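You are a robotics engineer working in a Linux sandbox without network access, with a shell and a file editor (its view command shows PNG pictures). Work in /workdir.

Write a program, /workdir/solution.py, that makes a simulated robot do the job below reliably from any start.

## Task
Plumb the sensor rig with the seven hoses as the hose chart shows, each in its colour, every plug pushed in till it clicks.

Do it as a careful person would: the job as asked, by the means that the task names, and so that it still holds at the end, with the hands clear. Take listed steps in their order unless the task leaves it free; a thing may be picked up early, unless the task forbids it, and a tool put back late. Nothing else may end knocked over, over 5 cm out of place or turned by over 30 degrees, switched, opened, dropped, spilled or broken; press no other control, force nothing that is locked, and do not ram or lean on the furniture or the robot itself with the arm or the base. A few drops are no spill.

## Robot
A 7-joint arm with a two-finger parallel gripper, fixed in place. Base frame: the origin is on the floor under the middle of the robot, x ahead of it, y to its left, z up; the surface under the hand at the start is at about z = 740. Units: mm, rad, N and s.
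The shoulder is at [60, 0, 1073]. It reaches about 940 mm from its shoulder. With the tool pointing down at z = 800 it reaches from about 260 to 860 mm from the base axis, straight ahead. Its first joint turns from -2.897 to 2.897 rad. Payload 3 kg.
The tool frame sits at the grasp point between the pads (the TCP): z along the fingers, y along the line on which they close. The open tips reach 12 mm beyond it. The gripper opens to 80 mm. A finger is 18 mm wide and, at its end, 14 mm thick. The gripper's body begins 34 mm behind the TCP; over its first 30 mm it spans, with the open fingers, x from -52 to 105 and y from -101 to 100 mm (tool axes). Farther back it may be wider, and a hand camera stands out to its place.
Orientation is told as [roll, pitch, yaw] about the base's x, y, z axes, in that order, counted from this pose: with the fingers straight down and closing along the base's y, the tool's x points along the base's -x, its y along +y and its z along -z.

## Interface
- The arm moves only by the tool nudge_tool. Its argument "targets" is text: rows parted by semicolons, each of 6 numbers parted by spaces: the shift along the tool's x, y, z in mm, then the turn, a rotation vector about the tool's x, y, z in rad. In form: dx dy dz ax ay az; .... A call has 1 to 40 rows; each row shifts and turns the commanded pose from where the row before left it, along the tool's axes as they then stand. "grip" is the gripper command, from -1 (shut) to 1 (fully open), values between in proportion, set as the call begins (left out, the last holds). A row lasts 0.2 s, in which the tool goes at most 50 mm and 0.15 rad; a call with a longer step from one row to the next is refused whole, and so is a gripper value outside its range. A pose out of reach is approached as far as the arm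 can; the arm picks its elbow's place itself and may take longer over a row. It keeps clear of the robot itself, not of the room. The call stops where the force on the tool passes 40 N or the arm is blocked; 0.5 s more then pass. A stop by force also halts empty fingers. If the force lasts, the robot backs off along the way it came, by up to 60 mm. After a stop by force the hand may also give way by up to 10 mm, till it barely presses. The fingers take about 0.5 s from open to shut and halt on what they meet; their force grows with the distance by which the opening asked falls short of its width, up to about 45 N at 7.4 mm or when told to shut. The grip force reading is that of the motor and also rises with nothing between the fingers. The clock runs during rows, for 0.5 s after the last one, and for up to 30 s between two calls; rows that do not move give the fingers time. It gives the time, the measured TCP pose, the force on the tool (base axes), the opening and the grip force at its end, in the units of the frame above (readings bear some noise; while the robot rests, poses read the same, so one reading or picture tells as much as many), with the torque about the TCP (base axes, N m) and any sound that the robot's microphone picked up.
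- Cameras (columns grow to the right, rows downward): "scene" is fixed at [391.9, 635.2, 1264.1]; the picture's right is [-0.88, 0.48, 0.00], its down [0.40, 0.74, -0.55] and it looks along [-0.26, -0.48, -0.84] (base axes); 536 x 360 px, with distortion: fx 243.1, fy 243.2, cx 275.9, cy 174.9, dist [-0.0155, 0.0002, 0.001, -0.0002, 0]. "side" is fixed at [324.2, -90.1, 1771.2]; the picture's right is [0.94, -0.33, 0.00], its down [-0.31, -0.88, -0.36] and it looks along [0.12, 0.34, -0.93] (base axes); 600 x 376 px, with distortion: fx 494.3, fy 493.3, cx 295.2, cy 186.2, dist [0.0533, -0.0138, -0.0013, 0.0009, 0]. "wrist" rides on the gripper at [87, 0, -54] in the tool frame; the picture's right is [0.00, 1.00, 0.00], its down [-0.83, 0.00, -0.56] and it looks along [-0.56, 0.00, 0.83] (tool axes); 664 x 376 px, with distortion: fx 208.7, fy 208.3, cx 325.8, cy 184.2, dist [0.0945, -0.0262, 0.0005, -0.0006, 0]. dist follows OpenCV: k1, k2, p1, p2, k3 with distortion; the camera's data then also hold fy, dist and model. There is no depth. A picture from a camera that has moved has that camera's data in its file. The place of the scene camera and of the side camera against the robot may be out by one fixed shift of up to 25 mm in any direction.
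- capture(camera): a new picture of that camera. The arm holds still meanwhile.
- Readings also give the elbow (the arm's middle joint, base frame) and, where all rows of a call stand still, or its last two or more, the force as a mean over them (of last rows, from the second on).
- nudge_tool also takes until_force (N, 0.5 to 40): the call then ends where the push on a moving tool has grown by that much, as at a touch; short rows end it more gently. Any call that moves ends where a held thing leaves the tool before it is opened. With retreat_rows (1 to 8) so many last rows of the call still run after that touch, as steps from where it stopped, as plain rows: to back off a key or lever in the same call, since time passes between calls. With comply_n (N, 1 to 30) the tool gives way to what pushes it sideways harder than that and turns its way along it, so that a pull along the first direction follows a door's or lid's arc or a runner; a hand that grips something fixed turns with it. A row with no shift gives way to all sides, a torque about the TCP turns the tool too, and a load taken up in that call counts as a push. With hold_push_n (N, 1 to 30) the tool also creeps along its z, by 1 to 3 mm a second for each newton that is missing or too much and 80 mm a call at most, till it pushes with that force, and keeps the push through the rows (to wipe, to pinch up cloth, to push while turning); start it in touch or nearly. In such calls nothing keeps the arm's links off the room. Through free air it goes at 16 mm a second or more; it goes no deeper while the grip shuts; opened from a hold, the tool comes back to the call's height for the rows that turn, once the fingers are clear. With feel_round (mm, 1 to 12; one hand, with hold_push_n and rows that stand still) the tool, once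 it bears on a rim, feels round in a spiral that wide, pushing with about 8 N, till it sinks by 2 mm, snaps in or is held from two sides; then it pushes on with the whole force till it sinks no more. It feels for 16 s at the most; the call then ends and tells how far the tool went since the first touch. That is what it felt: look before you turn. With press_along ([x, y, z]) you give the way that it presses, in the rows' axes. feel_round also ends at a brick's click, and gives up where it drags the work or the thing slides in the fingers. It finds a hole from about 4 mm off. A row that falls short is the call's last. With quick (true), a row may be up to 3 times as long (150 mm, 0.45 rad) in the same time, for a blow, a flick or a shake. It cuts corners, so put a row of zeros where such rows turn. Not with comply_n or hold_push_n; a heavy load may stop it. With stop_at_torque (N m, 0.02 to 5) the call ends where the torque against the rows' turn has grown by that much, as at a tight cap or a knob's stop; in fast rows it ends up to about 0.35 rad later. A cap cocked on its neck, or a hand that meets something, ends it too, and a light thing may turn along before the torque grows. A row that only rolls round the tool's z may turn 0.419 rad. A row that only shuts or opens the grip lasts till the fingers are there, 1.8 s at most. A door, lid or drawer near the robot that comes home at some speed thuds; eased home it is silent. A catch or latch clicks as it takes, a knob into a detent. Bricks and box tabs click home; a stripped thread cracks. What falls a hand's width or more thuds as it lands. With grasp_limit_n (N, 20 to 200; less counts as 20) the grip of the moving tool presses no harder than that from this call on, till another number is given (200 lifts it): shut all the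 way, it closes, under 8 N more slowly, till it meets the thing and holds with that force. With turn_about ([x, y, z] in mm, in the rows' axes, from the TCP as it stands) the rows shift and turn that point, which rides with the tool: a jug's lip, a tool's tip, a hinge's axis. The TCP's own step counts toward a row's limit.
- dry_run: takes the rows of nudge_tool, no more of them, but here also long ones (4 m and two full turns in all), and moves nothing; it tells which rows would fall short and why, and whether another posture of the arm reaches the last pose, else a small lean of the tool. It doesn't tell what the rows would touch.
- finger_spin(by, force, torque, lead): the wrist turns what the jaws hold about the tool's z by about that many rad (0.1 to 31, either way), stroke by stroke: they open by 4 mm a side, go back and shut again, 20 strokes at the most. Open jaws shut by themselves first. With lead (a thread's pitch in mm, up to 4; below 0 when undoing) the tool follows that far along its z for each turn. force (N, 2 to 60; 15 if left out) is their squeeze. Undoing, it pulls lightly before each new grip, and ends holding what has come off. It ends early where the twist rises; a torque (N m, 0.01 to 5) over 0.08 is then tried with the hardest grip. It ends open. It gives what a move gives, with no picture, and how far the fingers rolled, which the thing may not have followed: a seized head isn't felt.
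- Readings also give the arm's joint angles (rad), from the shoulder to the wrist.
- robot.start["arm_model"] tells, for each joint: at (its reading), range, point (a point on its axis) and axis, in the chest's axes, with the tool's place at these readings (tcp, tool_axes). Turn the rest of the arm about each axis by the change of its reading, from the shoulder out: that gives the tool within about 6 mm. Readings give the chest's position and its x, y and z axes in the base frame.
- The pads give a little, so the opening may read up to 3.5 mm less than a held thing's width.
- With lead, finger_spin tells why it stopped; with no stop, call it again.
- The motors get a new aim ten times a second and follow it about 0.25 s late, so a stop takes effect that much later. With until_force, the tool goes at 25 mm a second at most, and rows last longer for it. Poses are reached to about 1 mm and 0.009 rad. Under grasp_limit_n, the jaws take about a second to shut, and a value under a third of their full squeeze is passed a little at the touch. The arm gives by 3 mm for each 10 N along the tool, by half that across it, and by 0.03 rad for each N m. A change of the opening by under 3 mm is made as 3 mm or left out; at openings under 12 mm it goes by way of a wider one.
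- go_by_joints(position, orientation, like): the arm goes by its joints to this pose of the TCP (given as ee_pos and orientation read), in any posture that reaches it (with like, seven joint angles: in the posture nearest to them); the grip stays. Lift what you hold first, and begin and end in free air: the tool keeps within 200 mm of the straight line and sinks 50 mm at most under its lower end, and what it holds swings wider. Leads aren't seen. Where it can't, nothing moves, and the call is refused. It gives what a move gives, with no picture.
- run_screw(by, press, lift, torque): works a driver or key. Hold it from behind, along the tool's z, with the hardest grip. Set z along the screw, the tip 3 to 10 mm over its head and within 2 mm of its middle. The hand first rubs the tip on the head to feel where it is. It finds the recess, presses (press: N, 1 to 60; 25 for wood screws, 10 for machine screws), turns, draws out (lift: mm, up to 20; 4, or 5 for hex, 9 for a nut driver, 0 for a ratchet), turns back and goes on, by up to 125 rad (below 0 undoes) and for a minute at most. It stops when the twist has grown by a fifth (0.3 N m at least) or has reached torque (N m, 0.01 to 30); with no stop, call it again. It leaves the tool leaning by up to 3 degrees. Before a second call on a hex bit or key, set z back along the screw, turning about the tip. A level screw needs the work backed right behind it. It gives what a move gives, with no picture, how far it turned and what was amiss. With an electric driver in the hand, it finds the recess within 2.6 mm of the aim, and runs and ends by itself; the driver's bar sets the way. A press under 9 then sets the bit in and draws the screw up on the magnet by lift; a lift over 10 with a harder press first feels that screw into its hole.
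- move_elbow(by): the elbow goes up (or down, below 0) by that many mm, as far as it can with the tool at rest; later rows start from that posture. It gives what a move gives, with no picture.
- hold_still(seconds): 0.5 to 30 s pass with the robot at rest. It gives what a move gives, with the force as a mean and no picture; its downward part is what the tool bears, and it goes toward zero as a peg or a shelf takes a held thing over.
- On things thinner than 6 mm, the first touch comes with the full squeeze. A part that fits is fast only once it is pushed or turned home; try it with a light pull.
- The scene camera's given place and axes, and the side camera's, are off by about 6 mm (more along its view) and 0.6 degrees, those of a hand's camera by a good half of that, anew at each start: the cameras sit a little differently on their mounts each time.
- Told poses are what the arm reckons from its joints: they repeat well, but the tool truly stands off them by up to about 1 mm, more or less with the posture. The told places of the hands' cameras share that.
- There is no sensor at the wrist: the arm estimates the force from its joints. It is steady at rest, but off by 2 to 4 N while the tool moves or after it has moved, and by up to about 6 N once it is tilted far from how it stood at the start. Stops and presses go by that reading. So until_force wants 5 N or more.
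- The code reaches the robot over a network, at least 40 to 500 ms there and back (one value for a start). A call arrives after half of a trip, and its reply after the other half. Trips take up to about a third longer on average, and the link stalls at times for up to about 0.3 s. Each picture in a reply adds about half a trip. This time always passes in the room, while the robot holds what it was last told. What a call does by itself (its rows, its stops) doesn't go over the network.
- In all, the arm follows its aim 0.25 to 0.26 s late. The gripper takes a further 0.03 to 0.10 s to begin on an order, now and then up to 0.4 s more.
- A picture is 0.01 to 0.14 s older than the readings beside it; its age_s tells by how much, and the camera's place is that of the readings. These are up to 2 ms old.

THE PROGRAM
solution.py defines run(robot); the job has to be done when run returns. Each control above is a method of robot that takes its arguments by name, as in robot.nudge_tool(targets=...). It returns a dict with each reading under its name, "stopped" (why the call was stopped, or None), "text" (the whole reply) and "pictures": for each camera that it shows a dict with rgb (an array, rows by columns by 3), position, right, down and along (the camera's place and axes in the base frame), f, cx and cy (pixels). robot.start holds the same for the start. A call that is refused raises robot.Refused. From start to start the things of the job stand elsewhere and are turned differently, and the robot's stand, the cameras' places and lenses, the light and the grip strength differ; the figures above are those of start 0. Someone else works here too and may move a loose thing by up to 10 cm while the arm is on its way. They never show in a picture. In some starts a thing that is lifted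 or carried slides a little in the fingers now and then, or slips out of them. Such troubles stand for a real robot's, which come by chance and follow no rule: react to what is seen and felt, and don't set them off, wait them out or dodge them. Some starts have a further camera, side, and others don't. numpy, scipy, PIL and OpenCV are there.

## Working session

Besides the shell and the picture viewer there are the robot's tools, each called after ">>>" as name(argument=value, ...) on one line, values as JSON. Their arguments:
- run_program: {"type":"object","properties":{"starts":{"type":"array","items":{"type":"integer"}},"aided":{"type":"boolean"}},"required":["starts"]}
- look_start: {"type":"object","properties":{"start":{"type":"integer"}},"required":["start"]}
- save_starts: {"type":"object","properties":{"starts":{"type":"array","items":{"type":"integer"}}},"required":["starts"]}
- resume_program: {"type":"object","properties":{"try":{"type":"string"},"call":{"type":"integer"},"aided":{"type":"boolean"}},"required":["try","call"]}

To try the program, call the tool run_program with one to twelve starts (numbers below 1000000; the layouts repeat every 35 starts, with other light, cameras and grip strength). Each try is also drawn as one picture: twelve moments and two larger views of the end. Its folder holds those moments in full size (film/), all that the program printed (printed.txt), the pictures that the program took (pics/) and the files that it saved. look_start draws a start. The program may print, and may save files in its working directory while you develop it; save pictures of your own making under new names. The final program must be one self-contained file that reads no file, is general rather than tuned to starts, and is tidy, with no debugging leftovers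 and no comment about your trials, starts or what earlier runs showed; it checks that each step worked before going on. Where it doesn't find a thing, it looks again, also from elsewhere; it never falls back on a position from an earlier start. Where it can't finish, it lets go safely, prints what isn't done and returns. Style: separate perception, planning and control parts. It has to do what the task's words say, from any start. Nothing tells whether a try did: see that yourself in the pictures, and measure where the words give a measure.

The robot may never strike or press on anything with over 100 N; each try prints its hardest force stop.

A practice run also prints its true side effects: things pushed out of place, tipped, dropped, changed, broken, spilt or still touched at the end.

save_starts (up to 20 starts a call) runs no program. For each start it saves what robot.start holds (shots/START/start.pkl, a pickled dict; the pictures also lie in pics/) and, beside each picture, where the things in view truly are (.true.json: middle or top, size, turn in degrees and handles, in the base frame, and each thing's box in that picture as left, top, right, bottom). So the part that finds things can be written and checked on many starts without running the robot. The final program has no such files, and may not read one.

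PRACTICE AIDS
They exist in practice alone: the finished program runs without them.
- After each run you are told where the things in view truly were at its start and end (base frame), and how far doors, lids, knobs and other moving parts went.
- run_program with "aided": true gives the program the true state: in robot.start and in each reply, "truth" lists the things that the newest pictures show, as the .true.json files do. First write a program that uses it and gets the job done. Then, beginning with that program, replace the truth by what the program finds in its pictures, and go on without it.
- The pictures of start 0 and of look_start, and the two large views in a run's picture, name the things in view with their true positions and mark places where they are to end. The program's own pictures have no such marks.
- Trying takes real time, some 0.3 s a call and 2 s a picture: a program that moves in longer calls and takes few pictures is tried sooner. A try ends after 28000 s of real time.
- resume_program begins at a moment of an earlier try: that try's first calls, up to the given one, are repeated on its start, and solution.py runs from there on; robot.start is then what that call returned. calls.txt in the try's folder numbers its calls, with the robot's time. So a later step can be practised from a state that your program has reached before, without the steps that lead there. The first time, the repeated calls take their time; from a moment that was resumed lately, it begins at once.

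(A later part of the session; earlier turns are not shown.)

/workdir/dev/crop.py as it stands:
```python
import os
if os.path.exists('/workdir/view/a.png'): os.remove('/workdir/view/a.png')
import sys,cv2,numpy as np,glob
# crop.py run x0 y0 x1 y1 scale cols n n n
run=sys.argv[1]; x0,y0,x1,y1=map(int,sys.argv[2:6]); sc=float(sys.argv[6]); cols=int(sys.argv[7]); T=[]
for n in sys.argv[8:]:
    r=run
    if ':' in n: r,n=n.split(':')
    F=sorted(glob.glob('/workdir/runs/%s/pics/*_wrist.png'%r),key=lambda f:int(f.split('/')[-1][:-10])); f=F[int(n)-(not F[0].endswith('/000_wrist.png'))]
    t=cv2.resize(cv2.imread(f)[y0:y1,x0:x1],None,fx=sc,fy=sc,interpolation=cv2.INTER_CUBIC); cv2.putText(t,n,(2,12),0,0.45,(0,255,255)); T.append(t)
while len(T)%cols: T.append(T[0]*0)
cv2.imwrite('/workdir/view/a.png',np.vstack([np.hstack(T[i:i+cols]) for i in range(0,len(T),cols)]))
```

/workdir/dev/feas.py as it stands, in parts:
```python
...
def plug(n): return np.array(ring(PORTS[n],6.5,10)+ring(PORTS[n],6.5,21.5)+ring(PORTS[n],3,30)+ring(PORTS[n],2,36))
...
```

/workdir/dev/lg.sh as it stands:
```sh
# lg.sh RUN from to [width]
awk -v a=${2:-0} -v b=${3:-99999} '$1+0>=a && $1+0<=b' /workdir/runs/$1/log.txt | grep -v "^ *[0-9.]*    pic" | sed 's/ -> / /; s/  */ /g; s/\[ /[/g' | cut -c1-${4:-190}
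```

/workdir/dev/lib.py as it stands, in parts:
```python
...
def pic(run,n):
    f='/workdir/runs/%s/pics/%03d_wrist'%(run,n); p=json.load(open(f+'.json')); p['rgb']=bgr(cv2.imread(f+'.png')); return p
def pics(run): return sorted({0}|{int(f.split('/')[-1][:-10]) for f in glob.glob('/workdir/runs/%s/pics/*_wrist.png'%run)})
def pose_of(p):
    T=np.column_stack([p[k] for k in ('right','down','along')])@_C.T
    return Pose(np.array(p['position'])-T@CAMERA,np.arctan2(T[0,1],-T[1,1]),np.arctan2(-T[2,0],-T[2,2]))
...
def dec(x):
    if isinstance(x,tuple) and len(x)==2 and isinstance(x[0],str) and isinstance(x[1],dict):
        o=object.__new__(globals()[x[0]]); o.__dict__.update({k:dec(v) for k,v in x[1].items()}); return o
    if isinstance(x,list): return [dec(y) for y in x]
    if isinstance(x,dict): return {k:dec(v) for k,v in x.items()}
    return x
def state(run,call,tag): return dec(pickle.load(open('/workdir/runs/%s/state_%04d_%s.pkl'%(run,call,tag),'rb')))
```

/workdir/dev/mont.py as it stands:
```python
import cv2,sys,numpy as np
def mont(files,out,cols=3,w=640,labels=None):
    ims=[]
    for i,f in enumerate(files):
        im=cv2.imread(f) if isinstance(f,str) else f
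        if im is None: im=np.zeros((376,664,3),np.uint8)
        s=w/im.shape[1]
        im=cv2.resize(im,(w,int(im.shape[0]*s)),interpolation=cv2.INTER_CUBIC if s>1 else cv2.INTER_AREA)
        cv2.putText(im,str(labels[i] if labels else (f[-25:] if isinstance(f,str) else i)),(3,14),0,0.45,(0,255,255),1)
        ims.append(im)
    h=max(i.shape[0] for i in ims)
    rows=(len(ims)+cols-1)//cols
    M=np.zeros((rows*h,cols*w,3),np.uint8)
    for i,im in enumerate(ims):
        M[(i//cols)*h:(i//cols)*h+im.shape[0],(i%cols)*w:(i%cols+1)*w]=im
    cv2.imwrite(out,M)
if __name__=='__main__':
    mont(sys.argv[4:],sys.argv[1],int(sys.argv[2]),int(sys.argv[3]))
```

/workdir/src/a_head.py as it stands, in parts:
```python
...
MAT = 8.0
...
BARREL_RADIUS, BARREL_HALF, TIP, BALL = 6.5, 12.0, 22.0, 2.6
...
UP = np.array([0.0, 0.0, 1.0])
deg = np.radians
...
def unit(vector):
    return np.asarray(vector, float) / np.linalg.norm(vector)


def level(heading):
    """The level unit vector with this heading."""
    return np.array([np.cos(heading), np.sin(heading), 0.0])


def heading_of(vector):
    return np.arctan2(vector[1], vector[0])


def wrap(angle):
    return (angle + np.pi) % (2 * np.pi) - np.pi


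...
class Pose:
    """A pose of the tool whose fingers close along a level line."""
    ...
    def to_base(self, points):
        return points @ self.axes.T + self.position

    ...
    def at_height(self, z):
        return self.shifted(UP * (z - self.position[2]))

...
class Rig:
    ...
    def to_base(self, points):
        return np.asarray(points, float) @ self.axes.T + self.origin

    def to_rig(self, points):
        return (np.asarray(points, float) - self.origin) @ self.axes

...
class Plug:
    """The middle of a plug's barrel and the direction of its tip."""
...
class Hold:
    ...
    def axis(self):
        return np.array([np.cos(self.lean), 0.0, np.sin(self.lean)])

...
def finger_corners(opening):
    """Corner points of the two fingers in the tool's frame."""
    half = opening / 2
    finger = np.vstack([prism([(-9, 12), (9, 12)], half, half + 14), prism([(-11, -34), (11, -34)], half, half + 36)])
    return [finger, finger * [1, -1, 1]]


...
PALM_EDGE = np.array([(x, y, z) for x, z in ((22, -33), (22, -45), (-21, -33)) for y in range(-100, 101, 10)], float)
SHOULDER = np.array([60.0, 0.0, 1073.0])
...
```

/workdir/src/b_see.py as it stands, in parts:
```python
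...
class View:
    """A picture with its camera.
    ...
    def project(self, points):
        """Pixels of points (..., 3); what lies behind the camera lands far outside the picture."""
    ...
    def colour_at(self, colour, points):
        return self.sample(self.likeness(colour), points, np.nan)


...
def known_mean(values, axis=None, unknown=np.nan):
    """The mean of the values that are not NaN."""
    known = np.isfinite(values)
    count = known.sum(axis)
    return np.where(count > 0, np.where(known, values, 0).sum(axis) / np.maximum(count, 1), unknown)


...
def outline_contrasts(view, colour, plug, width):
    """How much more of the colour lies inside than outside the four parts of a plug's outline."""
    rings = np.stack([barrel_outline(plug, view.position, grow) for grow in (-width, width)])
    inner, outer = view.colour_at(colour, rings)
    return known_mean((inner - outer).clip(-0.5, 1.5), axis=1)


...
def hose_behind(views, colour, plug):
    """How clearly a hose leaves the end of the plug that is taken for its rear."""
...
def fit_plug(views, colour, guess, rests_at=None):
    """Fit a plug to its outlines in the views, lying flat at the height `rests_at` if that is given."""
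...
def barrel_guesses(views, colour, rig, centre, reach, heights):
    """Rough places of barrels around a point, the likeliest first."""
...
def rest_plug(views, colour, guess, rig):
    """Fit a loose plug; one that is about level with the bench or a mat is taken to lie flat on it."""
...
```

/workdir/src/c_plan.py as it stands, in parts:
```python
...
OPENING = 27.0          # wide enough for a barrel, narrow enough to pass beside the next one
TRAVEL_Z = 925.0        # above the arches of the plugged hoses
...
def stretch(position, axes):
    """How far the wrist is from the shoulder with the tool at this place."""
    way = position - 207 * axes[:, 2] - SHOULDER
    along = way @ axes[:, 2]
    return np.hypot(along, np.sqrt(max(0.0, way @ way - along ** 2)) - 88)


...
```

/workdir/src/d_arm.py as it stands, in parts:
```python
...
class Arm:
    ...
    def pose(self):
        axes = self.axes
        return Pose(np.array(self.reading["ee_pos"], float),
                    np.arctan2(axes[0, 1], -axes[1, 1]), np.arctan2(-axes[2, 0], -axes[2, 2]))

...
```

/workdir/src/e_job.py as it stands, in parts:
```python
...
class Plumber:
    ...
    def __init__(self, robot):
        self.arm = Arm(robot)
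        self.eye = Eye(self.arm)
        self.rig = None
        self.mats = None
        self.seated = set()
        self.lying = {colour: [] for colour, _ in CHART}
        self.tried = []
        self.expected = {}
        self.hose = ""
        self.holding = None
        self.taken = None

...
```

```bash
cd /workdir; for r in $(ls runs | tail -2); do python3 dev/sm.py $r; done
```

```text
025_start2
70 [16 -297 16] h94 r-8 p-2.7 p0.4 >G h144 t20 #60
   104 rig moved [0. -3.9 0. ] 0.13 |s2.5/0.27 k19 ut6 f-0.7 2.2 NO10 t19
   142 #88 Pose([106 -132 88] h143 t21) F [7.4, 3.7, 15.0] 11.3 ~t5 OK3
176 [68 -374 14] h254 p-1.0 >F h134 t20 #118 |s-2.1/0.33 k27 ut2 f-0.1 2.3 OK7
258 [-71 -299 16] h93 p-0.4 >H h64 t15 #169 |s0.0/0.34 k35 ut1 f-0.4 2.3 OK4
354 [43 59 38] h173 r15
   357 #214 Pose([44 60 67] h193 t-15) F [0.3, -0.7, -1.1] 26.7 stopped in row 6: the force on the tool passed its limit at 40 N (th
   357 pick TROUBLE stopped in row 6: the force on the tool passed its limit at 40 N (the readings are from after the stop); the com
417 [-63 -363 14] h237(2) p-1.3 >V h124 t20 #265
   440 rig moved [-0.1 3.9 0. ] -0.10 |s-2.8/0.40 k59 ut4 f-0.3 2.1 OK6
498 [93 180 17] h270 p-0.7 >A h84 t20 #316 |s-2.1/0.65 p0.69 k67 u f-0.6 2.7 OK4
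591 [-66 -354 13] h263 p-0.7 >4 h124 t20 #363 |s-1.9/0.67 k75 u f-0.5 1.6 OK6
670 [-89 182 14] h269 r6 p-0.6 >C h54 t20 #413 |s-1.3/0.64 k83 ut1 f0.3 1.4 OK8
770 [-73 -352 13] h245 r5 p0.4 >2 h54 t20 #463 |s-1.5/0.56 k91 ut12 f-0.3 0.3 2.1 NO10 t15 ~t14 NO10 t9 ~t13 NO10 t16 ~t1 OK1
025_start26
82 [3 -300 17] h77 r10 p2.3 p1.2 >G h141 t20 #59 |s0.8/0.47 k19 ut4 f-0.1 2.1 NO10 t18
   162 #85 Pose([104 -134 85] h141 t21) F [5.2, 1.4, 16.1] 11.6 ~t5 OK3
201 [86 -374 8] h262
   211 pick TROUBLE the grasp missed the barrel Pose([87 -369 24] h262 t-45)
254 [85 -373 8] h264
   264 pick TROUBLE the grasp missed the barrel Pose([86 -368 27] h264 t-45)
308 [84 -373 8] h264
   318 pick TROUBLE the grasp missed the barrel Pose([86 -369 28] h264 t-45)
359 [85 -373 8] h264
   370 pick TROUBLE the grasp missed the barrel Pose([87 -368 28] h264 t-45)
411 [86 -375 8] h264
   420 #235 Pose([87 -370 28] h264 t-45) F [1.3, 0.0, 4.6] 0.0 stopped in row 1: the force on the tool passed its limit at 40 N (the
   421 pick TROUBLE the grasp missed the barrel Pose([85 -370 27] h264 t-45)
464 [84 -374 8] h264
   474 pick TROUBLE the grasp missed the barrel Pose([85 -370 28] h264 t-45)
518 [84 -374 9] h264
   527 #297 Pose([86 -369 28] h265 t-45) F [-0.4, 1.3, 4.1] 0.0 stopped in row 1: the force on the tool passed its limit at 40 N (th
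   528 pick TROUBLE the grasp missed the barrel Pose([86 -369 28] h265 t-45)
561 [-83 -274 16] h75 p-1.3 >H h131 t25 #324 |s-1.4/0.36 k73 ut1 f-0.4 2.0 NO10 t4
   638 #351 Pose([102 -179 82] h131 t26) F [3.9, 0.2, 16.4] 11.9 ~t2 OK5
679 [20 -389 15] h246 p-1.1 >V h121 t20 #382 |s-0.3/0.41 k81 ut4 f0.4 1.2 OK5
764 [105 183 16] h249 p-1.0 >A h81 t20 #429 |s-0.4/0.69 k89 u f0.1 1.1 OK7
870 [-13 -362 16] h277 p-1.0 >4 h131 t20 #479 |s-0.1/0.60 k97
```

```bash
cd /workdir; grep -h "measure\|held " runs/025_start2/log.txt runs/025_start26/log.txt | sed 's/  */ /g' | grep -v "\-37[345] *[89]" | cut -c1-130 | head -40; python3 dev/crop.py 025_start26 0 0 664 376 0.9 2 14 15 23 24 025_start2:14 025_start2:39
```

```text
 70.5 measure Plug([ 16 -297 16] h94 r-8 s0.83) true d [ 0.5 1.4 -0.8] rise 0 side 1.21 pic 14
 76.9 held slide -2.7 y -0.8 score 0.23 pic 15 hand [-1.6 0.1 10.4] lean 27
 80.7 held slide 0.4 y -1.0 score 0.31 pic 16 hand [ 1.1 0.3 11.9] lean 27
 175.8 measure Plug([ 68 -374 14] h254 r0 s1.00) true d [0.2 0.1 1.9] rise 0 side 0.99 pic 23
 182.3 held slide -1.0 y -0.5 score 0.57 pic 24 hand [-3.4 0.3 9.9] lean 45
 257.9 measure Plug([ -71 -299 16] h93 r0 s0.45) true d [ 0.2 2.2 -0.6] rise 0 side 0.90 pic 31
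 264.4 held slide -0.4 y -0.3 score 0.57 pic 32 hand [-1.1 -0.2 10.4] lean 45
 354.4 measure Plug([43 59 38] h173 r15 s0.85) side 1.01 pic 42
 357.2 pick TROUBLE stopped in row 6: the force on the tool passed its limit at 40 N (the readings are from after the stop); the c
 357.2 plug_next TROUBLE stopped in row 6: the force on the tool passed its limit at 40 N (the readings are from after the stop); 
 417.1 measure Plug([ -63 -363 14] h237 r0 s1.00) true d [-0.2 -0.1 2.5] rise 2 side 1.06 pic 55
 423.5 held slide -1.3 y -0.4 score 0.57 pic 56 hand [-2.3 0.2 9.5] lean 45
 497.5 measure Plug([ 93 180 17] h270 r0 s1.00) side 0.56 pic 63
 504.7 held slide -0.7 y 0.2 score 0.59 pic 64 
 591.0 measure Plug([ -66 -354 13] h263 r0 s0.96) side 0.79 pic 71
 597.2 held slide -0.7 y -0.3 score 0.58 pic 72 
 670.0 measure Plug([-89 182 14] h269 r6 s1.00) true d [ 0.8 -1.3 1.4] rise 0 side 0.87 pic 79
 676.1 held slide -0.6 y -0.0 score 0.58 pic 80 hand [-2.3 0.2 9.9] lean 51
 769.6 measure Plug([ -73 -352 13] h245 r5 s0.91) true d [-0.6 -1.2 3. ] rise 0 side 0.87 pic 87
 775.6 held slide 0.4 y -0.6 score 0.55 pic 88 hand [-1.4 0.6 10.7] lean 50
 82.2 measure Plug([ 3 -300 17] h77 r10 s0.90) true d [ 0.6 1.3 -2.6] rise 0 side 1.27 pic 14
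 90.0 held slide 2.3 y -0.2 score 0.47 pic 15 hand [-5.3 -0.4 15.7] lean 56
 94.7 held slide 1.2 y -1.1 score 0.50 pic 16 hand [-6. -0.2 15. ] lean 56
 561.0 measure Plug([ -83 -274 16] h75 r0 s0.25) true d [ 0.3 1.2 -0.7] rise 0 side 1.32 pic 69
 568.8 held slide -1.3 y -0.1 score 0.44 pic 70 hand [-2.5 -0.1 11. ] lean 45
 679.0 measure Plug([ 20 -389 15] h246 r0 s1.00) true d [ 0.7 -1.4 -0.5] rise 0 side 1.40 pic 77
 686.6 held slide -1.1 y 1.4 score 0.52 pic 78 hand [-2.6 0.9 11. ] lean 45
 763.9 measure Plug([105 183 16] h249 r0 s1.00) side 0.85 pic 85
 771.5 held slide -1.0 y 0.8 score 0.62 pic 86 
 870.0 measure Plug([ -13 -362 16] h277 r0 s0.87) side 0.89 pic 93
 877.4 held slide -1.0 y 0.2 score 0.52 pic 94 
```

View /workdir/view/a.png

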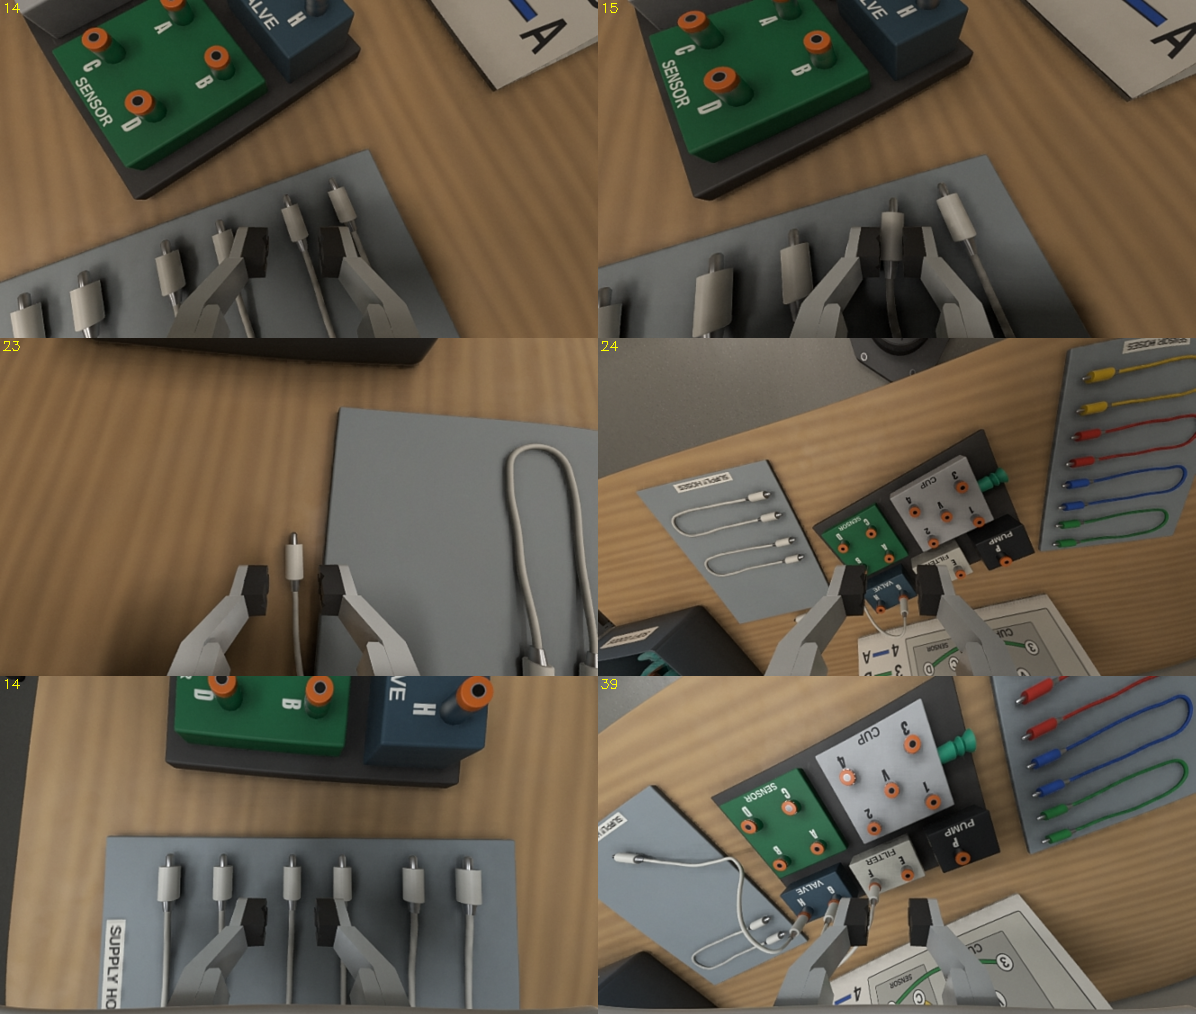

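```bash
cd /workdir; cat > /tmp/t9.py <<'E'
exec(open('/workdir/dev/lib.py').read())
def load(pat):
    out=[]
    for f in sorted(glob.glob('/workdir/runs/%s/measure_*.pkl'%pat)):
        run=f.split('/')[-2]; k,nd,colour,c,ax,o,yaw,err,g,t=pickle.load(open(f,'rb')); P=pics(run)
        def V(j):
            p=pic(run,P[j]); return View(p,err,g,pose_of(p),finger_corners(OPENING)+[PALM_EDGE])
        out.append((run,k,colour,Plug(c,ax),Rig(o,yaw),[V(k-1),V(k)],t))
    return out
def refine(views,colour,plug,widths,n=12):
    def plug_at(v): return Plug(np.r_[v[:2],v[4]],level(v[2]/12)*np.cos(v[3]/12)+UP*np.sin(v[3]/12))
    v=np.r_[plug.centre[:2],12*heading_of(plug.axis),12*np.arcsin(plug.axis[2]),plug.centre[2]]
    def match(p,w):
        s=0
        for view in views:
            ray=unit(p.centre-view.position); side=unit(np.cross(p.axis,ray)); along=p.centre+np.outer(np.linspace(-10.5,10.5,n),p.axis)
            e=view.colour_at(colour,np.array([[along+sg*(6.5+g)*side for sg in(1,-1)] for g in(-w,w)]))
            s+=known_mean(e[0]-e[1],unknown=0.)+known_mean(outline_contrasts(view,colour,p,w)[2:],unknown=0.)*0.5
        return s
    for w in widths:
        v=minimize(lambda t:-match(plug_at(t),w),v,method='Nelder-Mead',options={'initial_simplex':v+np.vstack([np.zeros(5),np.eye(5)*max(w,0.8)]),'xatol':0.02,'fatol':0.0003}).x
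    return plug_at(v)
if __name__=='__main__':
  D=load(sys.argv[1]); seen=0
  for run,k,colour,guess,rig,V,t in D:
    if run.endswith('26') and 30<k<66: continue
    rough=rest_plug(V,colour,guess,rig); a=fit_plug(V,colour,rough); b=refine(V,colour,a,(1,0.5)); c=refine(V,colour,b,(0.3,))
    r=lambda p:'%5.1f z%.1f'%(np.degrees(np.arcsin(p.axis[2])),p.centre[2]-rig.origin[2])
    print(run[4:],k,colour,t and (abs(90-t['tilt']),round(t['centre'][2]-rig.origin[2],1)),r(a),'|',r(b),'|',r(c))
E
python3 /tmp/t9.py '025_*'
```

```text
start2 14 white (0, np.float64(15.3))  -8.3 z16.0 |  -1.7 z16.8 |   0.7 z17.0
start2 23 white (0, np.float64(16.3))   1.4 z14.3 |   1.0 z14.4 |   1.9 z14.4
start2 31 white (0, np.float64(15.3))  -0.5 z16.2 |  -0.8 z17.2 |   0.3 z17.2
start2 42 white None   7.4 z37.9 |  -1.2 z39.1 |  -0.8 z39.1
start2 55 white (2, np.float64(16.3))   4.5 z13.8 |   1.9 z13.7 |   2.5 z13.8
start2 63 blue None  -0.5 z16.9 |   1.6 z16.8 |   2.6 z16.9
start2 71 blue None   4.2 z13.3 |   2.8 z13.1 |   3.6 z13.2
start2 79 yellow (0, np.float64(15.3))   5.0 z14.0 |  -2.0 z14.1 |  -1.9 z14.2
start2 87 yellow (0, np.float64(16.3))   6.0 z13.2 |  -1.7 z13.4 |  -2.7 z13.5
start26 14 white (0, np.float64(13.9))  13.2 z16.6 |   0.8 z16.5 |   1.2 z16.7
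start26 23 white (0, np.float64(6.9))   1.6 z8.4 |   1.1 z8.2 |   0.7 z8.2
start26 30 white (0, np.float64(6.9))  -2.6 z8.4 |   0.8 z7.9 |   0.8 z7.8
start26 69 white (0, np.float64(14.9))  -2.5 z15.5 |   0.8 z15.6 |   0.8 z15.8
start26 77 white (0, np.float64(14.9))   0.0 z15.5 |   1.0 z15.2 |   0.6 z15.3
start26 85 blue None   0.6 z16.1 |   0.5 z15.8 |   0.2 z15.7
start26 93 blue None   1.5 z15.8 |   0.8 z15.6 |   0.5 z15.7
```

```bash
cd /workdir; cat > /tmp/t10.py <<'E'
import re,glob,sys,numpy as np
V=lambda s:np.array(s.split(),float)
PORTS = {"1": (32, 38), "2": (32, -38), "3": (-32, 38), "4": (-32, -38),"V": (0, 0), "A": (28, -119.3), "B": (28, -175.4),"C": (-30, -119.3), "D": (-30, -175.4), "P": (107.6, 46),"E": (107.6, -26), "F": (107.6, -74), "G": (107.6, -136.2),"H": (107.6, -184.3)}
R={}
for pat in sys.argv[1:]:
  for f in sorted(glob.glob('/workdir/runs/%s/log.txt'%pat)):
    run=f.split('/')[-2]; plan=None
    for l in open(f):
        m=re.search(r'>> lay_out \[Ins\(Pose\(\[(.*?)\] h(\d+) t(-?\d+)\)\) Plug\(\[(.*?)\] h(\d+)',l)
        if m: plan=(V(m[4])[:2],int(m[5]),int(m[2])); name=None
        m=re.search(r'>> insert \[(\w)',l)
        if m and plan and not name: name=m[1]
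        if 'TROUBLE' in l and 'insert' in l: plan=None
        m=re.search(r'(?:pick|measure) +(?:-> )?Plug\(\[(.*?)\] h(\d+)',l)
        if m and plan:
            p=V(m[1])[:2]; o=plan[0]-PORTS[name]; o/=np.linalg.norm(o); d=p-plan[0]
            R.setdefault(name,[]).append('%s:%d,%d,%d(%d)'%(run[9:],d@o,d@[-o[1],o[0]],(int(m[2])-plan[1]+180)%360-180,(plan[2]-plan[1])%360-180)); plan=None
for k,v in R.items(): print(k,' '.join(v))
E
python3 /tmp/t10.py '019_*' '025_*'; grep lay_out runs/025_start26/log.txt | head -1
```

```text
G 1:5,39,14(62) 10:-1,39,14(61) 19:1,45,0(74) 2:2,30,19(50) 22:3,31,9(67) 26:10,42,12(64) 29:6,52,17(67) 3:-8,42,11(70) 32:8,43,12(66) 4:0,45,6(75) 6:5,42,12(66) 7:5,37,13(56) 2:19,28,0(70) 26:7,72,15(74)
H 1:-2,40,4(77) 10:-102,13,68(-46) 19:-138,16,-9(95) 2:6,3,23(23) 22:-2,29,-2(85) 26:-2,42,4(76) 29:-62,84,-8(80) 3:-64,76,-20(98) 32:4,35,6(63) 4:-17,37,-7(103) 6:2,22,27(29) 7:11,15,24(16) 2:-340,-220,-51(20) 26:-1,44,11(76)
A 1:8,1,-25(3) 10:2,5,-27(14) 19:-44,6,-46(24) 2:-7,19,39(9) 22:-2,20,33(11) 26:12,0,-23(1) 29:-51,19,-2(-3) 3:-27,-4,-42(8) 32:0,-42,-40(-24) 4:12,26,51(19) 6:-29,-3,-45(9) 7:-30,-3,-43(12) 2:32,15,18(19) 26:26,5,18(2)
C 1:-41,-7,-48(14) 10:-43,-2,-48(19) 19:-23,-13,-38(-5) 2:-38,-4,-47(11) 22:-36,-3,-43(19) 26:-47,-5,-48(16) 29:-37,-6,-46(8) 3:-27,-18,-41(-9) 32:-33,-19,-45(3) 4:-33,-14,-44(-4) 6:-43,-3,-48(14) 2:15,-13,-18(-29)
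1 1:-12,-27,-33(-23) 10:-3,-24,-27(-23) 19:-12,17,35(15) 2:-2,-23,-29(-25) 22:-20,-16,-38(-2) 26:-20,-24,-43(-12) 29:-39,-7,-48(16) 3:-51,-6,-52(24) 4:-7,-17,-34(-6) 6:14,-9,-19(-10)
3 1:-491,188,-20(2) 10:-17,-19,-39(-5) 19:-24,-23,-46(-12) 2:-30,-16,-41(3) 22:-28,-17,-40(3) 26:-30,-19,-48(-3) 29:0,72,-3(10) 3:-29,-17,-44(2) 6:-33,-15,-50(3)
P 1:15,18,19(4) 10:-86,-45,33(-82) 19:-117,-50,40(-72) 2:-89,-22,63(-57) 26:-19,7,38(3) 3:12,0,20(-5) 6:-61,-20,41(-55)
E 22:1,-31,15(-16) 4:-87,-69,-24(-20)
D 4:-37,-5,-46(6)
  94.7 >> lay_out [Ins(Pose([ 120 -147   82] h141 t20)) Plug([  22 -339   14] h247 r0 s0.00)] call 54 q [ 0.1  1.2 -0.1  1.1  1.   1.5  0.7] skew 0.10
```

```bash
cd /workdir; ls -l --time-style=full-iso runs/025_start2/{log.txt,calls.txt,film.png,measure_014.pkl,measure_087.pkl} runs/025_start26/{log.txt,film.png} runs/024_start10/film.png solution.py | awk '{print $7,$9}'; uptime
```

```text
00:00:00.000000000 runs/024_start10/film.png
00:00:00.000000000 runs/025_start2/calls.txt
00:00:00.000000000 runs/025_start2/film.png
21:17:25.937154014 runs/025_start2/log.txt
20:46:29.535985383 runs/025_start2/measure_014.pkl
21:09:31.545156282 runs/025_start2/measure_087.pkl
00:00:00.000000000 runs/025_start26/film.png
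21:08:28.518139686 runs/025_start26/log.txt
20:44:33.293242603 solution.py
 21:21:10 up  8:15,  0 users,  load average: 0.12, 0.04, 0.01
```

```bash
cd /workdir; sh dev/lg.sh 025_start2 104 150 230;  sh dev/lg.sh 025_start26 115 150 230; sh dev/lg.sh 025_start2 795 900 230; grep -h turn_upright runs/025_*/log.txt | grep true | sed 's/  */ /g; s/\[ /[/g' | cut -c1-150
```

```text
 104.5 >> insert [G Ins(Pose([124 -148 80] h144 t20))] call 60 q [0.6 0.4 -0.2 2.2 0.1 0.3 0.2] skew 0.23
 104.5 rig moved [0. -3.9 0. ] 0.13
 109.5 sight slide 2.5 y -1.2 score 0.27 port 0.90 [-0.9 -1.1 0. ] pic 19
 117.5 turn_upright None Hold([-4.6 -1.2 14.9] 69) ball [-11.2 -1.6 7.2] true [-11.9 -2.8 24.3] hand [-4.2 0.1 17.1] tilt 6 F [-0.5 -0.9 -2.4] 
 127.2 find_hole None -0.7 2.2 ball [-0.8 -1.2 1.1] true [-1.7 -2.6 18.3] hand [-4.4 0.2 17.1] tilt 7 F [-1.9 -2.1 -0.9] 
 140.9 push False ball [-6.6 -1.5 -3. ] true [-5.6 -1.9 16.3] hand [-4. -0.8 14.7] tilt 19 F [-4.4 -1.2 25.6] 8@32 15@32 18@32 20@31 22@31 24@30 24@30 26@30 30@30 26@29
 142.1 #88 Pose([106 -132 88] h143 t21) F [7.4, 3.7, 15.0] 11.3 
 146.8 swing None ball [0. -1.4 -4.5] true [-0.7 -2.8 16.3] hand [-5.9 0.2 13.9] tilt 5 F [-1.6 -1.7 13.3] 
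 120.1 >> insert [G Ins(Pose([120 -147 82] h141 t20))] call 59 q [0.7 0.5 -0.2 2. 0. 0.3 0.2] skew 0.16
 124.4 sight slide 0.8 y 0.2 score 0.47 port 0.91 [-0.7 0.4 0. ] pic 19
 133.6 turn_upright None Hold([-5.4 0.2 12.5] 70) ball [-12. 0.8 7.2] true [-12.4 0.5 23.9] hand [-5. 0.5 15.2] tilt 4 F [-0.1 1.3 -1.9] 
 144.6 find_hole None -0.1 2.1 ball [-1.4 0.4 0.6] true [-1.7 0.9 16.9] hand [-4.6 -0.3 15.5] tilt 7 F [0. 0.3 1. ] 
 795.6 elbow q [-1.3 -0.8 1.8 2.3 0.6 0.9 1.5] skew 1.82 > q [-1.8 -0.2 2.3 2.3 -0.2 0.8 2.1] skew 2.34 
 798.8 sight slide -1.5 y -0.6 score 0.56 port 0.90 [-1.1 -0. 0. ] pic 91
 806.7 turn_upright None Hold([-5. -0.6 10.2] 59) ball [-7.1 -0.3 6.7] true [-10. 0.2 24.3] hand [-3.9 -1.2 11.4] tilt 12 F [-1.1 0.4 -2.1] 
 819.7 find_hole None -0.3 0.3 2.1 ball [-1.7 0.4 0.8] true [-4. 0.2 18.3] hand [-3.2 -0.4 11.3] tilt 15 F [-1.1 0.1 -1.4] 
 833.3 push False ball [-0.8 -0. -1.4] true [-4. 0.2 16.3] hand [-4.1 -0.8 11.3] tilt 15 F [-3.3 0.7 29.6] 14@27 22@27 25@27 24@27 24@27 25@27 29@26 24@26 28@26 30@26
 839.7 swing None ball [-0.6 -0.1 -1.3] true [-3. 0. 16.3] hand [-3.5 -0.7 11.2] tilt 14 F [-7.7 -1.7 10.3] 
 853.2 push False ball [2. -0.1 -2.6] true [-2. -0.2 16.3] hand [-5.4 -0.5 10.5] tilt 9 F [-0.5 5.6 28.2] 24@26 24@26 27@26 26@26 27@26 27@25 27@25 23@25 28@25 28@24
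 859.7 swing None ball [-0.1 0.3 -2.8] true [-3. 0. 16.3] hand [-4.1 -0.3 9.8] tilt 13 F [15.2 -2.1 5. ] 
 873.2 push False ball [-1.5 0.1 -3.8] true [-4. 0.2 16.3] hand [-4.2 -0.6 8.9] tilt 16 F [3.9 2.8 30.4] 23@24 23@24 24@24 28@24 27@24 28@24 28@23 27@24 27@24 30@23
 879.2 swing None ball [4.3 0.1 -3.5] true [1.1 0.3 16.3] hand [-4.9 -0.7 9.4] tilt 1 F [-8.1 0.1 9.6] 
 880.7 push True ball [4.8 -0.1 -7. ] true [1.1 0.3 13.3] hand [-5.6 -0.9 9.1] tilt 1 F [-7.8 -0.3 17.5] 18@20
 890.6 >> plug_next [red] call 528 q [-1.2 -0.5 1.7 2.2 0.2 1. 1.8] skew 1.81
 892.0 elbow q [-1.2 -0.5 1.7 2.2 0.2 1. 1.8] skew 1.81 > q [-1.4 -0.2 2. 2.2 -0.2 1. 2. ] skew 2.03 
 896.7 unfold None
 117.5 turn_upright None Hold([-4.6 -1.2 14.9] 69) ball [-11.2 -1.6 7.2] true [-11.9 -2.8 24.3] hand [-4.2 0.1 17.1] tilt 6 F [-0.5 -0.9 -2.4] 
 211.5 turn_upright None Hold([-6.3 -1. 9.8] 70) ball [-9.5 -1.8 6.7] true [-9.2 -2. 25.3] hand [-5.8 -0.8 10.5] tilt 2 F [-0.9 1.4 -2.6] 
 300.6 turn_upright None Hold([-6.3 -0.3 12. ] 76) ball [-7.3 1.8 6.1] true [-7. 1.1 24.3] hand [-5.9 0.4 13.1] tilt 1 F [-0.2 -1. -2.5] 
 453.8 turn_upright None Hold([-6.5 -1.3 9.1] 69) ball [-9.1 -0.2 5.6] true [-10.1 -0.7 24.3] hand [-7.1 -0.8 10. ] tilt 4 F [-0.9 1. -1.3] 
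 718.4 turn_upright None Hold([-6.1 -0.7 10.5] 70) ball [-8.9 3.1 5.8] true [-9.5 3.2 24.3] hand [-6.4 -0.7 11.6] tilt 1 F [-1.8 -1. -2.4] 
 806.7 turn_upright None Hold([-5. -0.6 10.2] 59) ball [-7.1 -0.3 6.7] true [-10. 0.2 24.3] hand [-3.9 -1.2 11.4] tilt 12 F [-1.1 0.4 -2.1] 
 133.6 turn_upright None Hold([-5.4 0.2 12.5] 70) ball [-12. 0.8 7.2] true [-12.4 0.5 23.9] hand [-5. 0.5 15.2] tilt 4 F [-0.1 1.3 -1.9] 
 609.5 turn_upright None Hold([-5.7 0.1 10.3] 65) ball [-10.3 0.4 5.8] true [-9.7 1. 22.9] hand [-4.2 -0.5 12.1] tilt 1 F [-0.7 -0.3 -1.9] 
 717.6 turn_upright None Hold([-5.9 -0.1 11.5] 71) ball [-9.8 -0. 5.8] true [-9.1 0.8 22.9] hand [-4.8 -0.9 13.6] tilt 4 F [-0.4 0.2 -1.4] 
```

```bash
cd /workdir; sh dev/lg.sh 025_start2 322 356 200; cat > /tmp/t11.py <<'E'
exec(open('/workdir/dev/lib.py').read())
import re
def wrist_angle(pose):
    axes=pose.axes; way=pose.position-207*axes[:,2]-SHOULDER; length=np.clip(stretch(pose.position,axes),100,715)
    dip=np.arccos((393**2+length**2-327**2)/(2*393*length))-np.arcsin(unit(way)[2])
    x,y,_=(level(heading_of(way))*np.cos(dip)-UP*np.sin(dip))@axes
    return np.arctan2(-y,-x)
E=[]
for f in glob.glob('/workdir/runs/019_*/calls.txt')[:0]: pass
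for f in sorted(glob.glob('/workdir/runs/019_*/log.txt')):
    run=f.split('/')[-2]; S=sorted(glob.glob('/workdir/runs/%s/state_*'%run)); rig=dec(pickle.load(open(S[0],'rb')))['st']['rig']; pk=None
    for l in open(f):
        m=re.search(r'>> insert \[(\w) Ins\(Pose\(\[(.*?)\] h(\d+) t(-?\d+).* q \[(.*?)\] skew (\S+)',l)
        if m and float(m[6])<0.35:
            p=Pose(rig.to_base(np.array(m[2].split(),float)),deg(int(m[3]))+rig.yaw,deg(int(m[4]))).at_height(TRAVEL_Z-15); q=float(m[5].split()[6])
            E.append((q,wrap(heading_of(p.position)+np.pi-p.heading-q),wrap(wrist_angle(p)-q),wrap(-wrist_angle(p)-q)))
E=np.array(E); print(len(E),E[:,1:].mean(0).round(2).tolist(),E[:,1:].std(0).round(2).tolist(),np.abs(E[:,1:]).max(0).round(2).tolist())
E
python3 /tmp/t11.py
```

```text
 325.4 >> plug_next [white] call 192 q [0.6 0.4 -0.3 1.9 -0.2 0.9 1.7] skew 0.24
 330.1 loose_plugs []
 339.1 loose_plugs [Plug([40 57 43] h180 r31 s0.82)]
 354.4 measure Plug([43 59 38] h173 r15 s0.85) side 1.01 pic 42
105 [-0.25, -0.27, -0.02] [0.42, 2.2, 0.09] [1.21, 3.14, 0.22]
```

```bash
cd /workdir; cat > /tmp/t12.py <<'E'
exec(open('/workdir/dev/lib.py').read())
run='025_start2'; s=state(run,192,'plug_next'); rig=s['st']['rig']; P=pics(run)
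def V(j):
    p=pic(run,P[j]); return View(p,s['error'],s['gains'],pose_of(p),finger_corners(22)+[PALM_EDGE])
views=[V(36),V(37)]; c=s['st']['expected']['HV']; print(rig.to_rig(c))
for g in barrel_guesses(views,'white',rig,c,130,rig.origin[2]+BARREL_RADIUS+MAT*np.arange(2)):
    p=rest_plug(views,'white',g,rig); print(rig.to_rig(g.centre),'%.2f'%g.score,rig.to_rig(p.centre),'%.2f'%p.score,['%.2f'%hose_behind(views,'white',replace(p,axis=a)) for a in (p.axis,-p.axis)])
t=rig.to_base((-63,-363,15)); print([v.project(t[None]) for v in views])
E
python3 /tmp/t12.py;  python3 dev/crop.py 025_start2 0 0 664 376 0.9 2 36 37
```

```text
[ -51.8 -336.    14.5]
[ -63.8 -366.8   14.5] 0.92 [ -62.3 -364.6   14.5] 0.08 ['0.02', '1.09']
[-106.  -412.4   14.5] 0.42 [-105.6 -407.2    6.5] -0.53 ['0.02', '0.48']
[-111.1 -334.5   14.5] 0.41 [-112.1 -330.6   14.5] -0.29 ['1.03', '0.50']
[-107.8 -369.9   14.5] 0.41 [-107.5 -370.1   14.5] -0.83 ['0.67', '0.65']
[array([[335.7, 208.5]]), array([[273.7, 141.4]])]
```

View /workdir/view/a.png

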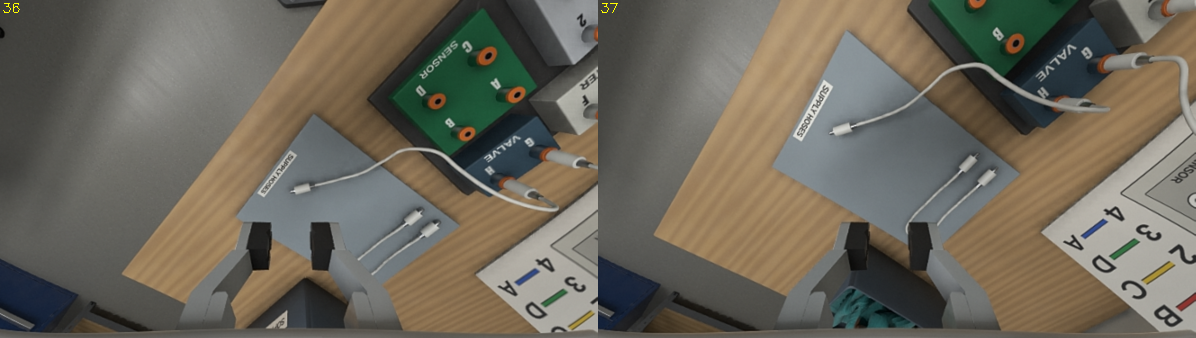

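```bash
cd /workdir; ls; wc -l src/*; cat src/a_head.py
```

```text
__pycache__
dev
pics
runs
shots
solution.py
src
src_016
src_019
start0
view
  198 src/a_head.py
  359 src/b_see.py
  246 src/c_plan.py
  193 src/d_arm.py
  472 src/e_job.py
   29 src/x_collect.py
  125 src/x_log.py
   30 src/x_resume.py
 1652 total
"""Plumb the sensor rig with the seven hoses of the hose chart.

A lying plug is taken by its barrel with the hand leaning back over the hose. At its port the
slanted tip is pressed against the side of the port's post, which turns the plug upright between
the pads; then it is lifted into the hole and pushed home. The far end of the hose is laid out on
a free spot beside the rig, from where it is plugged in the same way.

Units are mm, rad and N, in the robot's base frame unless a name says otherwise.
"""
import itertools
from dataclasses import dataclass, replace

import cv2
import numpy as np
from scipy.optimize import brentq, least_squares, minimize
from scipy.spatial import ConvexHull
from scipy.spatial.transform import Rotation

# ======================================================================================
# The job and the shapes of its parts
# ======================================================================================

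CHART = (("white", "FG"), ("white", "HV"), ("blue", "4A"), ("yellow", "2C"),
         ("red", "1B"), ("green", "3D"), ("white", "PE"))

# The rig's frame: x to its back, y to its left, z up, with the origin on the bench under port V.
PORTS = {"1": (32, 38, 55), "2": (32, -38, 55), "3": (-32, 38, 55), "4": (-32, -38, 55),
         "V": (0, 0, 55), "A": (28, -119.3, 45), "B": (28, -175.4, 45),
         "C": (-30, -119.3, 45), "D": (-30, -175.4, 45), "P": (107.6, 46, 69),
         "E": (107.6, -26, 59), "F": (107.6, -74, 59), "G": (107.6, -136.2, 59),
         "H": (107.6, -184.3, 59)}
# Boxes of the rig as x from, x to, y from, y to, top.
BLOCKS = ((-81, 140, -217, 106, 12), (-65, 54, -62, 62, 40), (-65, 51, -200, -94, 30),
          (70, 127, -205, -115, 44), (70, 127, -93, -7, 44), (69, 128, 16, 92, 54),
          (-21, 5, 62, 106, 41))
POST_RADIUS = 7.6
BENCH_Z = 740.0
MAT = 8.0

# A plug is measured from the middle of its coloured barrel; its tip ends in a ball.
BARREL_RADIUS, BARREL_HALF, TIP, BALL = 6.5, 12.0, 22.0, 2.6
# The edges of one half of a plug seen from its side, from (along, across) to (along, across).
PLUG_EDGES = np.array([[(21.8, 0), (21, 1.7)], [(19, 2.6), (13.5, 2.6)], [(12.4, 0), (12.4, 2)], [(12.4, 3.8), (12.2, 5.6)],
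                       [(11, 6.5), (4, 6.5)], [(3, 6.5), (-11, 6.5)], [(-12.2, 5.8), (-12.4, 4.5)],
                       [(-12.4, 3), (-12.4, 0)], [(-13.5, 3.9), (-19, 3)], [(-20.2, 2), (-20.2, 0)]])

UP = np.array([0.0, 0.0, 1.0])
deg = np.radians


# ======================================================================================
# Geometry
# ======================================================================================

def unit(vector):
    return np.asarray(vector, float) / np.linalg.norm(vector)


def level(heading):
    """The level unit vector with this heading."""
    return np.array([np.cos(heading), np.sin(heading), 0.0])


def heading_of(vector):
    return np.arctan2(vector[1], vector[0])


def wrap(angle):
    return (angle + np.pi) % (2 * np.pi) - np.pi


def tool_axes(heading, tilt):
    """The tool's axes with the camera's side towards `heading` and lowered by `tilt`."""
    ahead = level(heading)
    x = ahead * np.cos(tilt) - UP * np.sin(tilt)
    z = -UP * np.cos(tilt) - ahead * np.sin(tilt)
    return np.column_stack([x, np.cross(z, x), z])


@dataclass
class Pose:
    """A pose of the tool whose fingers close along a level line."""
    position: np.ndarray
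    heading: float
    tilt: float

    @property
    def axes(self):
        return tool_axes(self.heading, self.tilt)

    def to_base(self, points):
        return points @ self.axes.T + self.position

    def to_tool(self, points):
        return (points - self.position) @ self.axes

    def shifted(self, shift):
        return replace(self, position=self.position + shift)

    def at_height(self, z):
        return self.shifted(UP * (z - self.position[2]))

    @staticmethod
    def placing(point_in_tool, point, heading, tilt):
        """The pose that brings a point of the tool to a point of the room."""
        return Pose(point - tool_axes(heading, tilt) @ point_in_tool, heading, tilt)


@dataclass
class Rig:
    origin: np.ndarray
    yaw: float

    @property
    def axes(self):
        return Rotation.from_euler("z", self.yaw).as_matrix()

    def to_base(self, points):
        return np.asarray(points, float) @ self.axes.T + self.origin

    def to_rig(self, points):
        return (np.asarray(points, float) - self.origin) @ self.axes

    def port(self, name):
        return self.to_base(PORTS[name])

    def floor(self, points):
        """The height of the bench or of the rig's blocks under points."""
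        x, y, _ = np.moveaxis(self.to_rig(points), -1, 0)
        tops = [top * ((x > x0) & (x < x1) & (y > y0) & (y < y1)) for x0, x1, y0, y1, top in BLOCKS]
        return self.origin[2] + np.max(tops, axis=0)


@dataclass
class Plug:
    """The middle of a plug's barrel and the direction of its tip."""
    centre: np.ndarray
    axis: np.ndarray
    score: float = 0.0


@dataclass
class Hold:
    """How a plug sits in the hand: the middle of its barrel in the tool's frame, and the angle
    by which the hand leans back over the hose from standing square on the plug."""
    centre: np.ndarray
    lean: float

    @property
    def axis(self):
        return np.array([np.cos(self.lean), 0.0, np.sin(self.lean)])

    @property
    def ball(self):
        return self.centre + (TIP - BALL) * self.axis

    @property
    def pivot(self):
        """The plug turns about the point where it leaves the pads at their rear edge."""
        return self.centre - self.axis * min(BARREL_HALF, (self.centre[0] + 8) / max(0.05, self.axis[0]))

    @property
    def sound(self):
        """Whether the barrel sticks out far enough to be plugged in, and is still held firmly."""
        return -1.5 < (self.centre - self.pivot) @ self.axis and self.centre @ self.axis < 17

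    def turned_to(self, ball):
        """The hold after the plug has turned between the pads till its tip is at this point."""
        way = ball - self.pivot
        turned = Hold(np.zeros(3), np.arctan2(way[2], way[0]))
        return replace(turned, centre=ball - turned.ball)

    def upright(self, tilt):
        """The hold after the plug has been turned to hang straight down from a hand with this tilt."""
        down = np.array([np.sin(tilt), 0.0, np.cos(tilt)])
        return self.turned_to(self.pivot + down * np.linalg.norm(self.ball - self.pivot))


def prism(profile, y_from, y_to):
    return np.array([(x, y, z) for x, z in profile for y in (y_from, y_to)], float)


def finger_corners(opening):
    """Corner points of the two fingers in the tool's frame."""
    half = opening / 2
    finger = np.vstack([prism([(-9, 12), (9, 12)], half, half + 14), prism([(-11, -34), (11, -34)], half, half + 36)])
    return [finger, finger * [1, -1, 1]]


HAND = (prism([(21, -34), (-21, -34), (32, -95), (-32, -95), (32, -126), (-32, -126)], -102, 102),
        prism([(-52, -45), (-20, -45), (-52, -95), (-20, -95)], -23, 23),
        prism([(97, -47), (77, -61), (90, -80), (110, -66)], -22, 22),
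        prism([(90, -63), (93, -72), (28, -92), (30, -101)], -10, 10),
        np.array([55 * level(angle) + [0, 0, z] for angle in deg(np.arange(0, 360, 45)) for z in (-126, -320)]))
PALM_EDGE = np.array([(x, y, z) for x, z in ((22, -33), (22, -45), (-21, -33)) for y in range(-100, 101, 10)], float)
SHOULDER = np.array([60.0, 0.0, 1073.0])
CAMERA, CAMERA_LOOKS = np.array([87.0, 0.0, -54.0]), np.array([-0.56, 0.0, 0.83])
```

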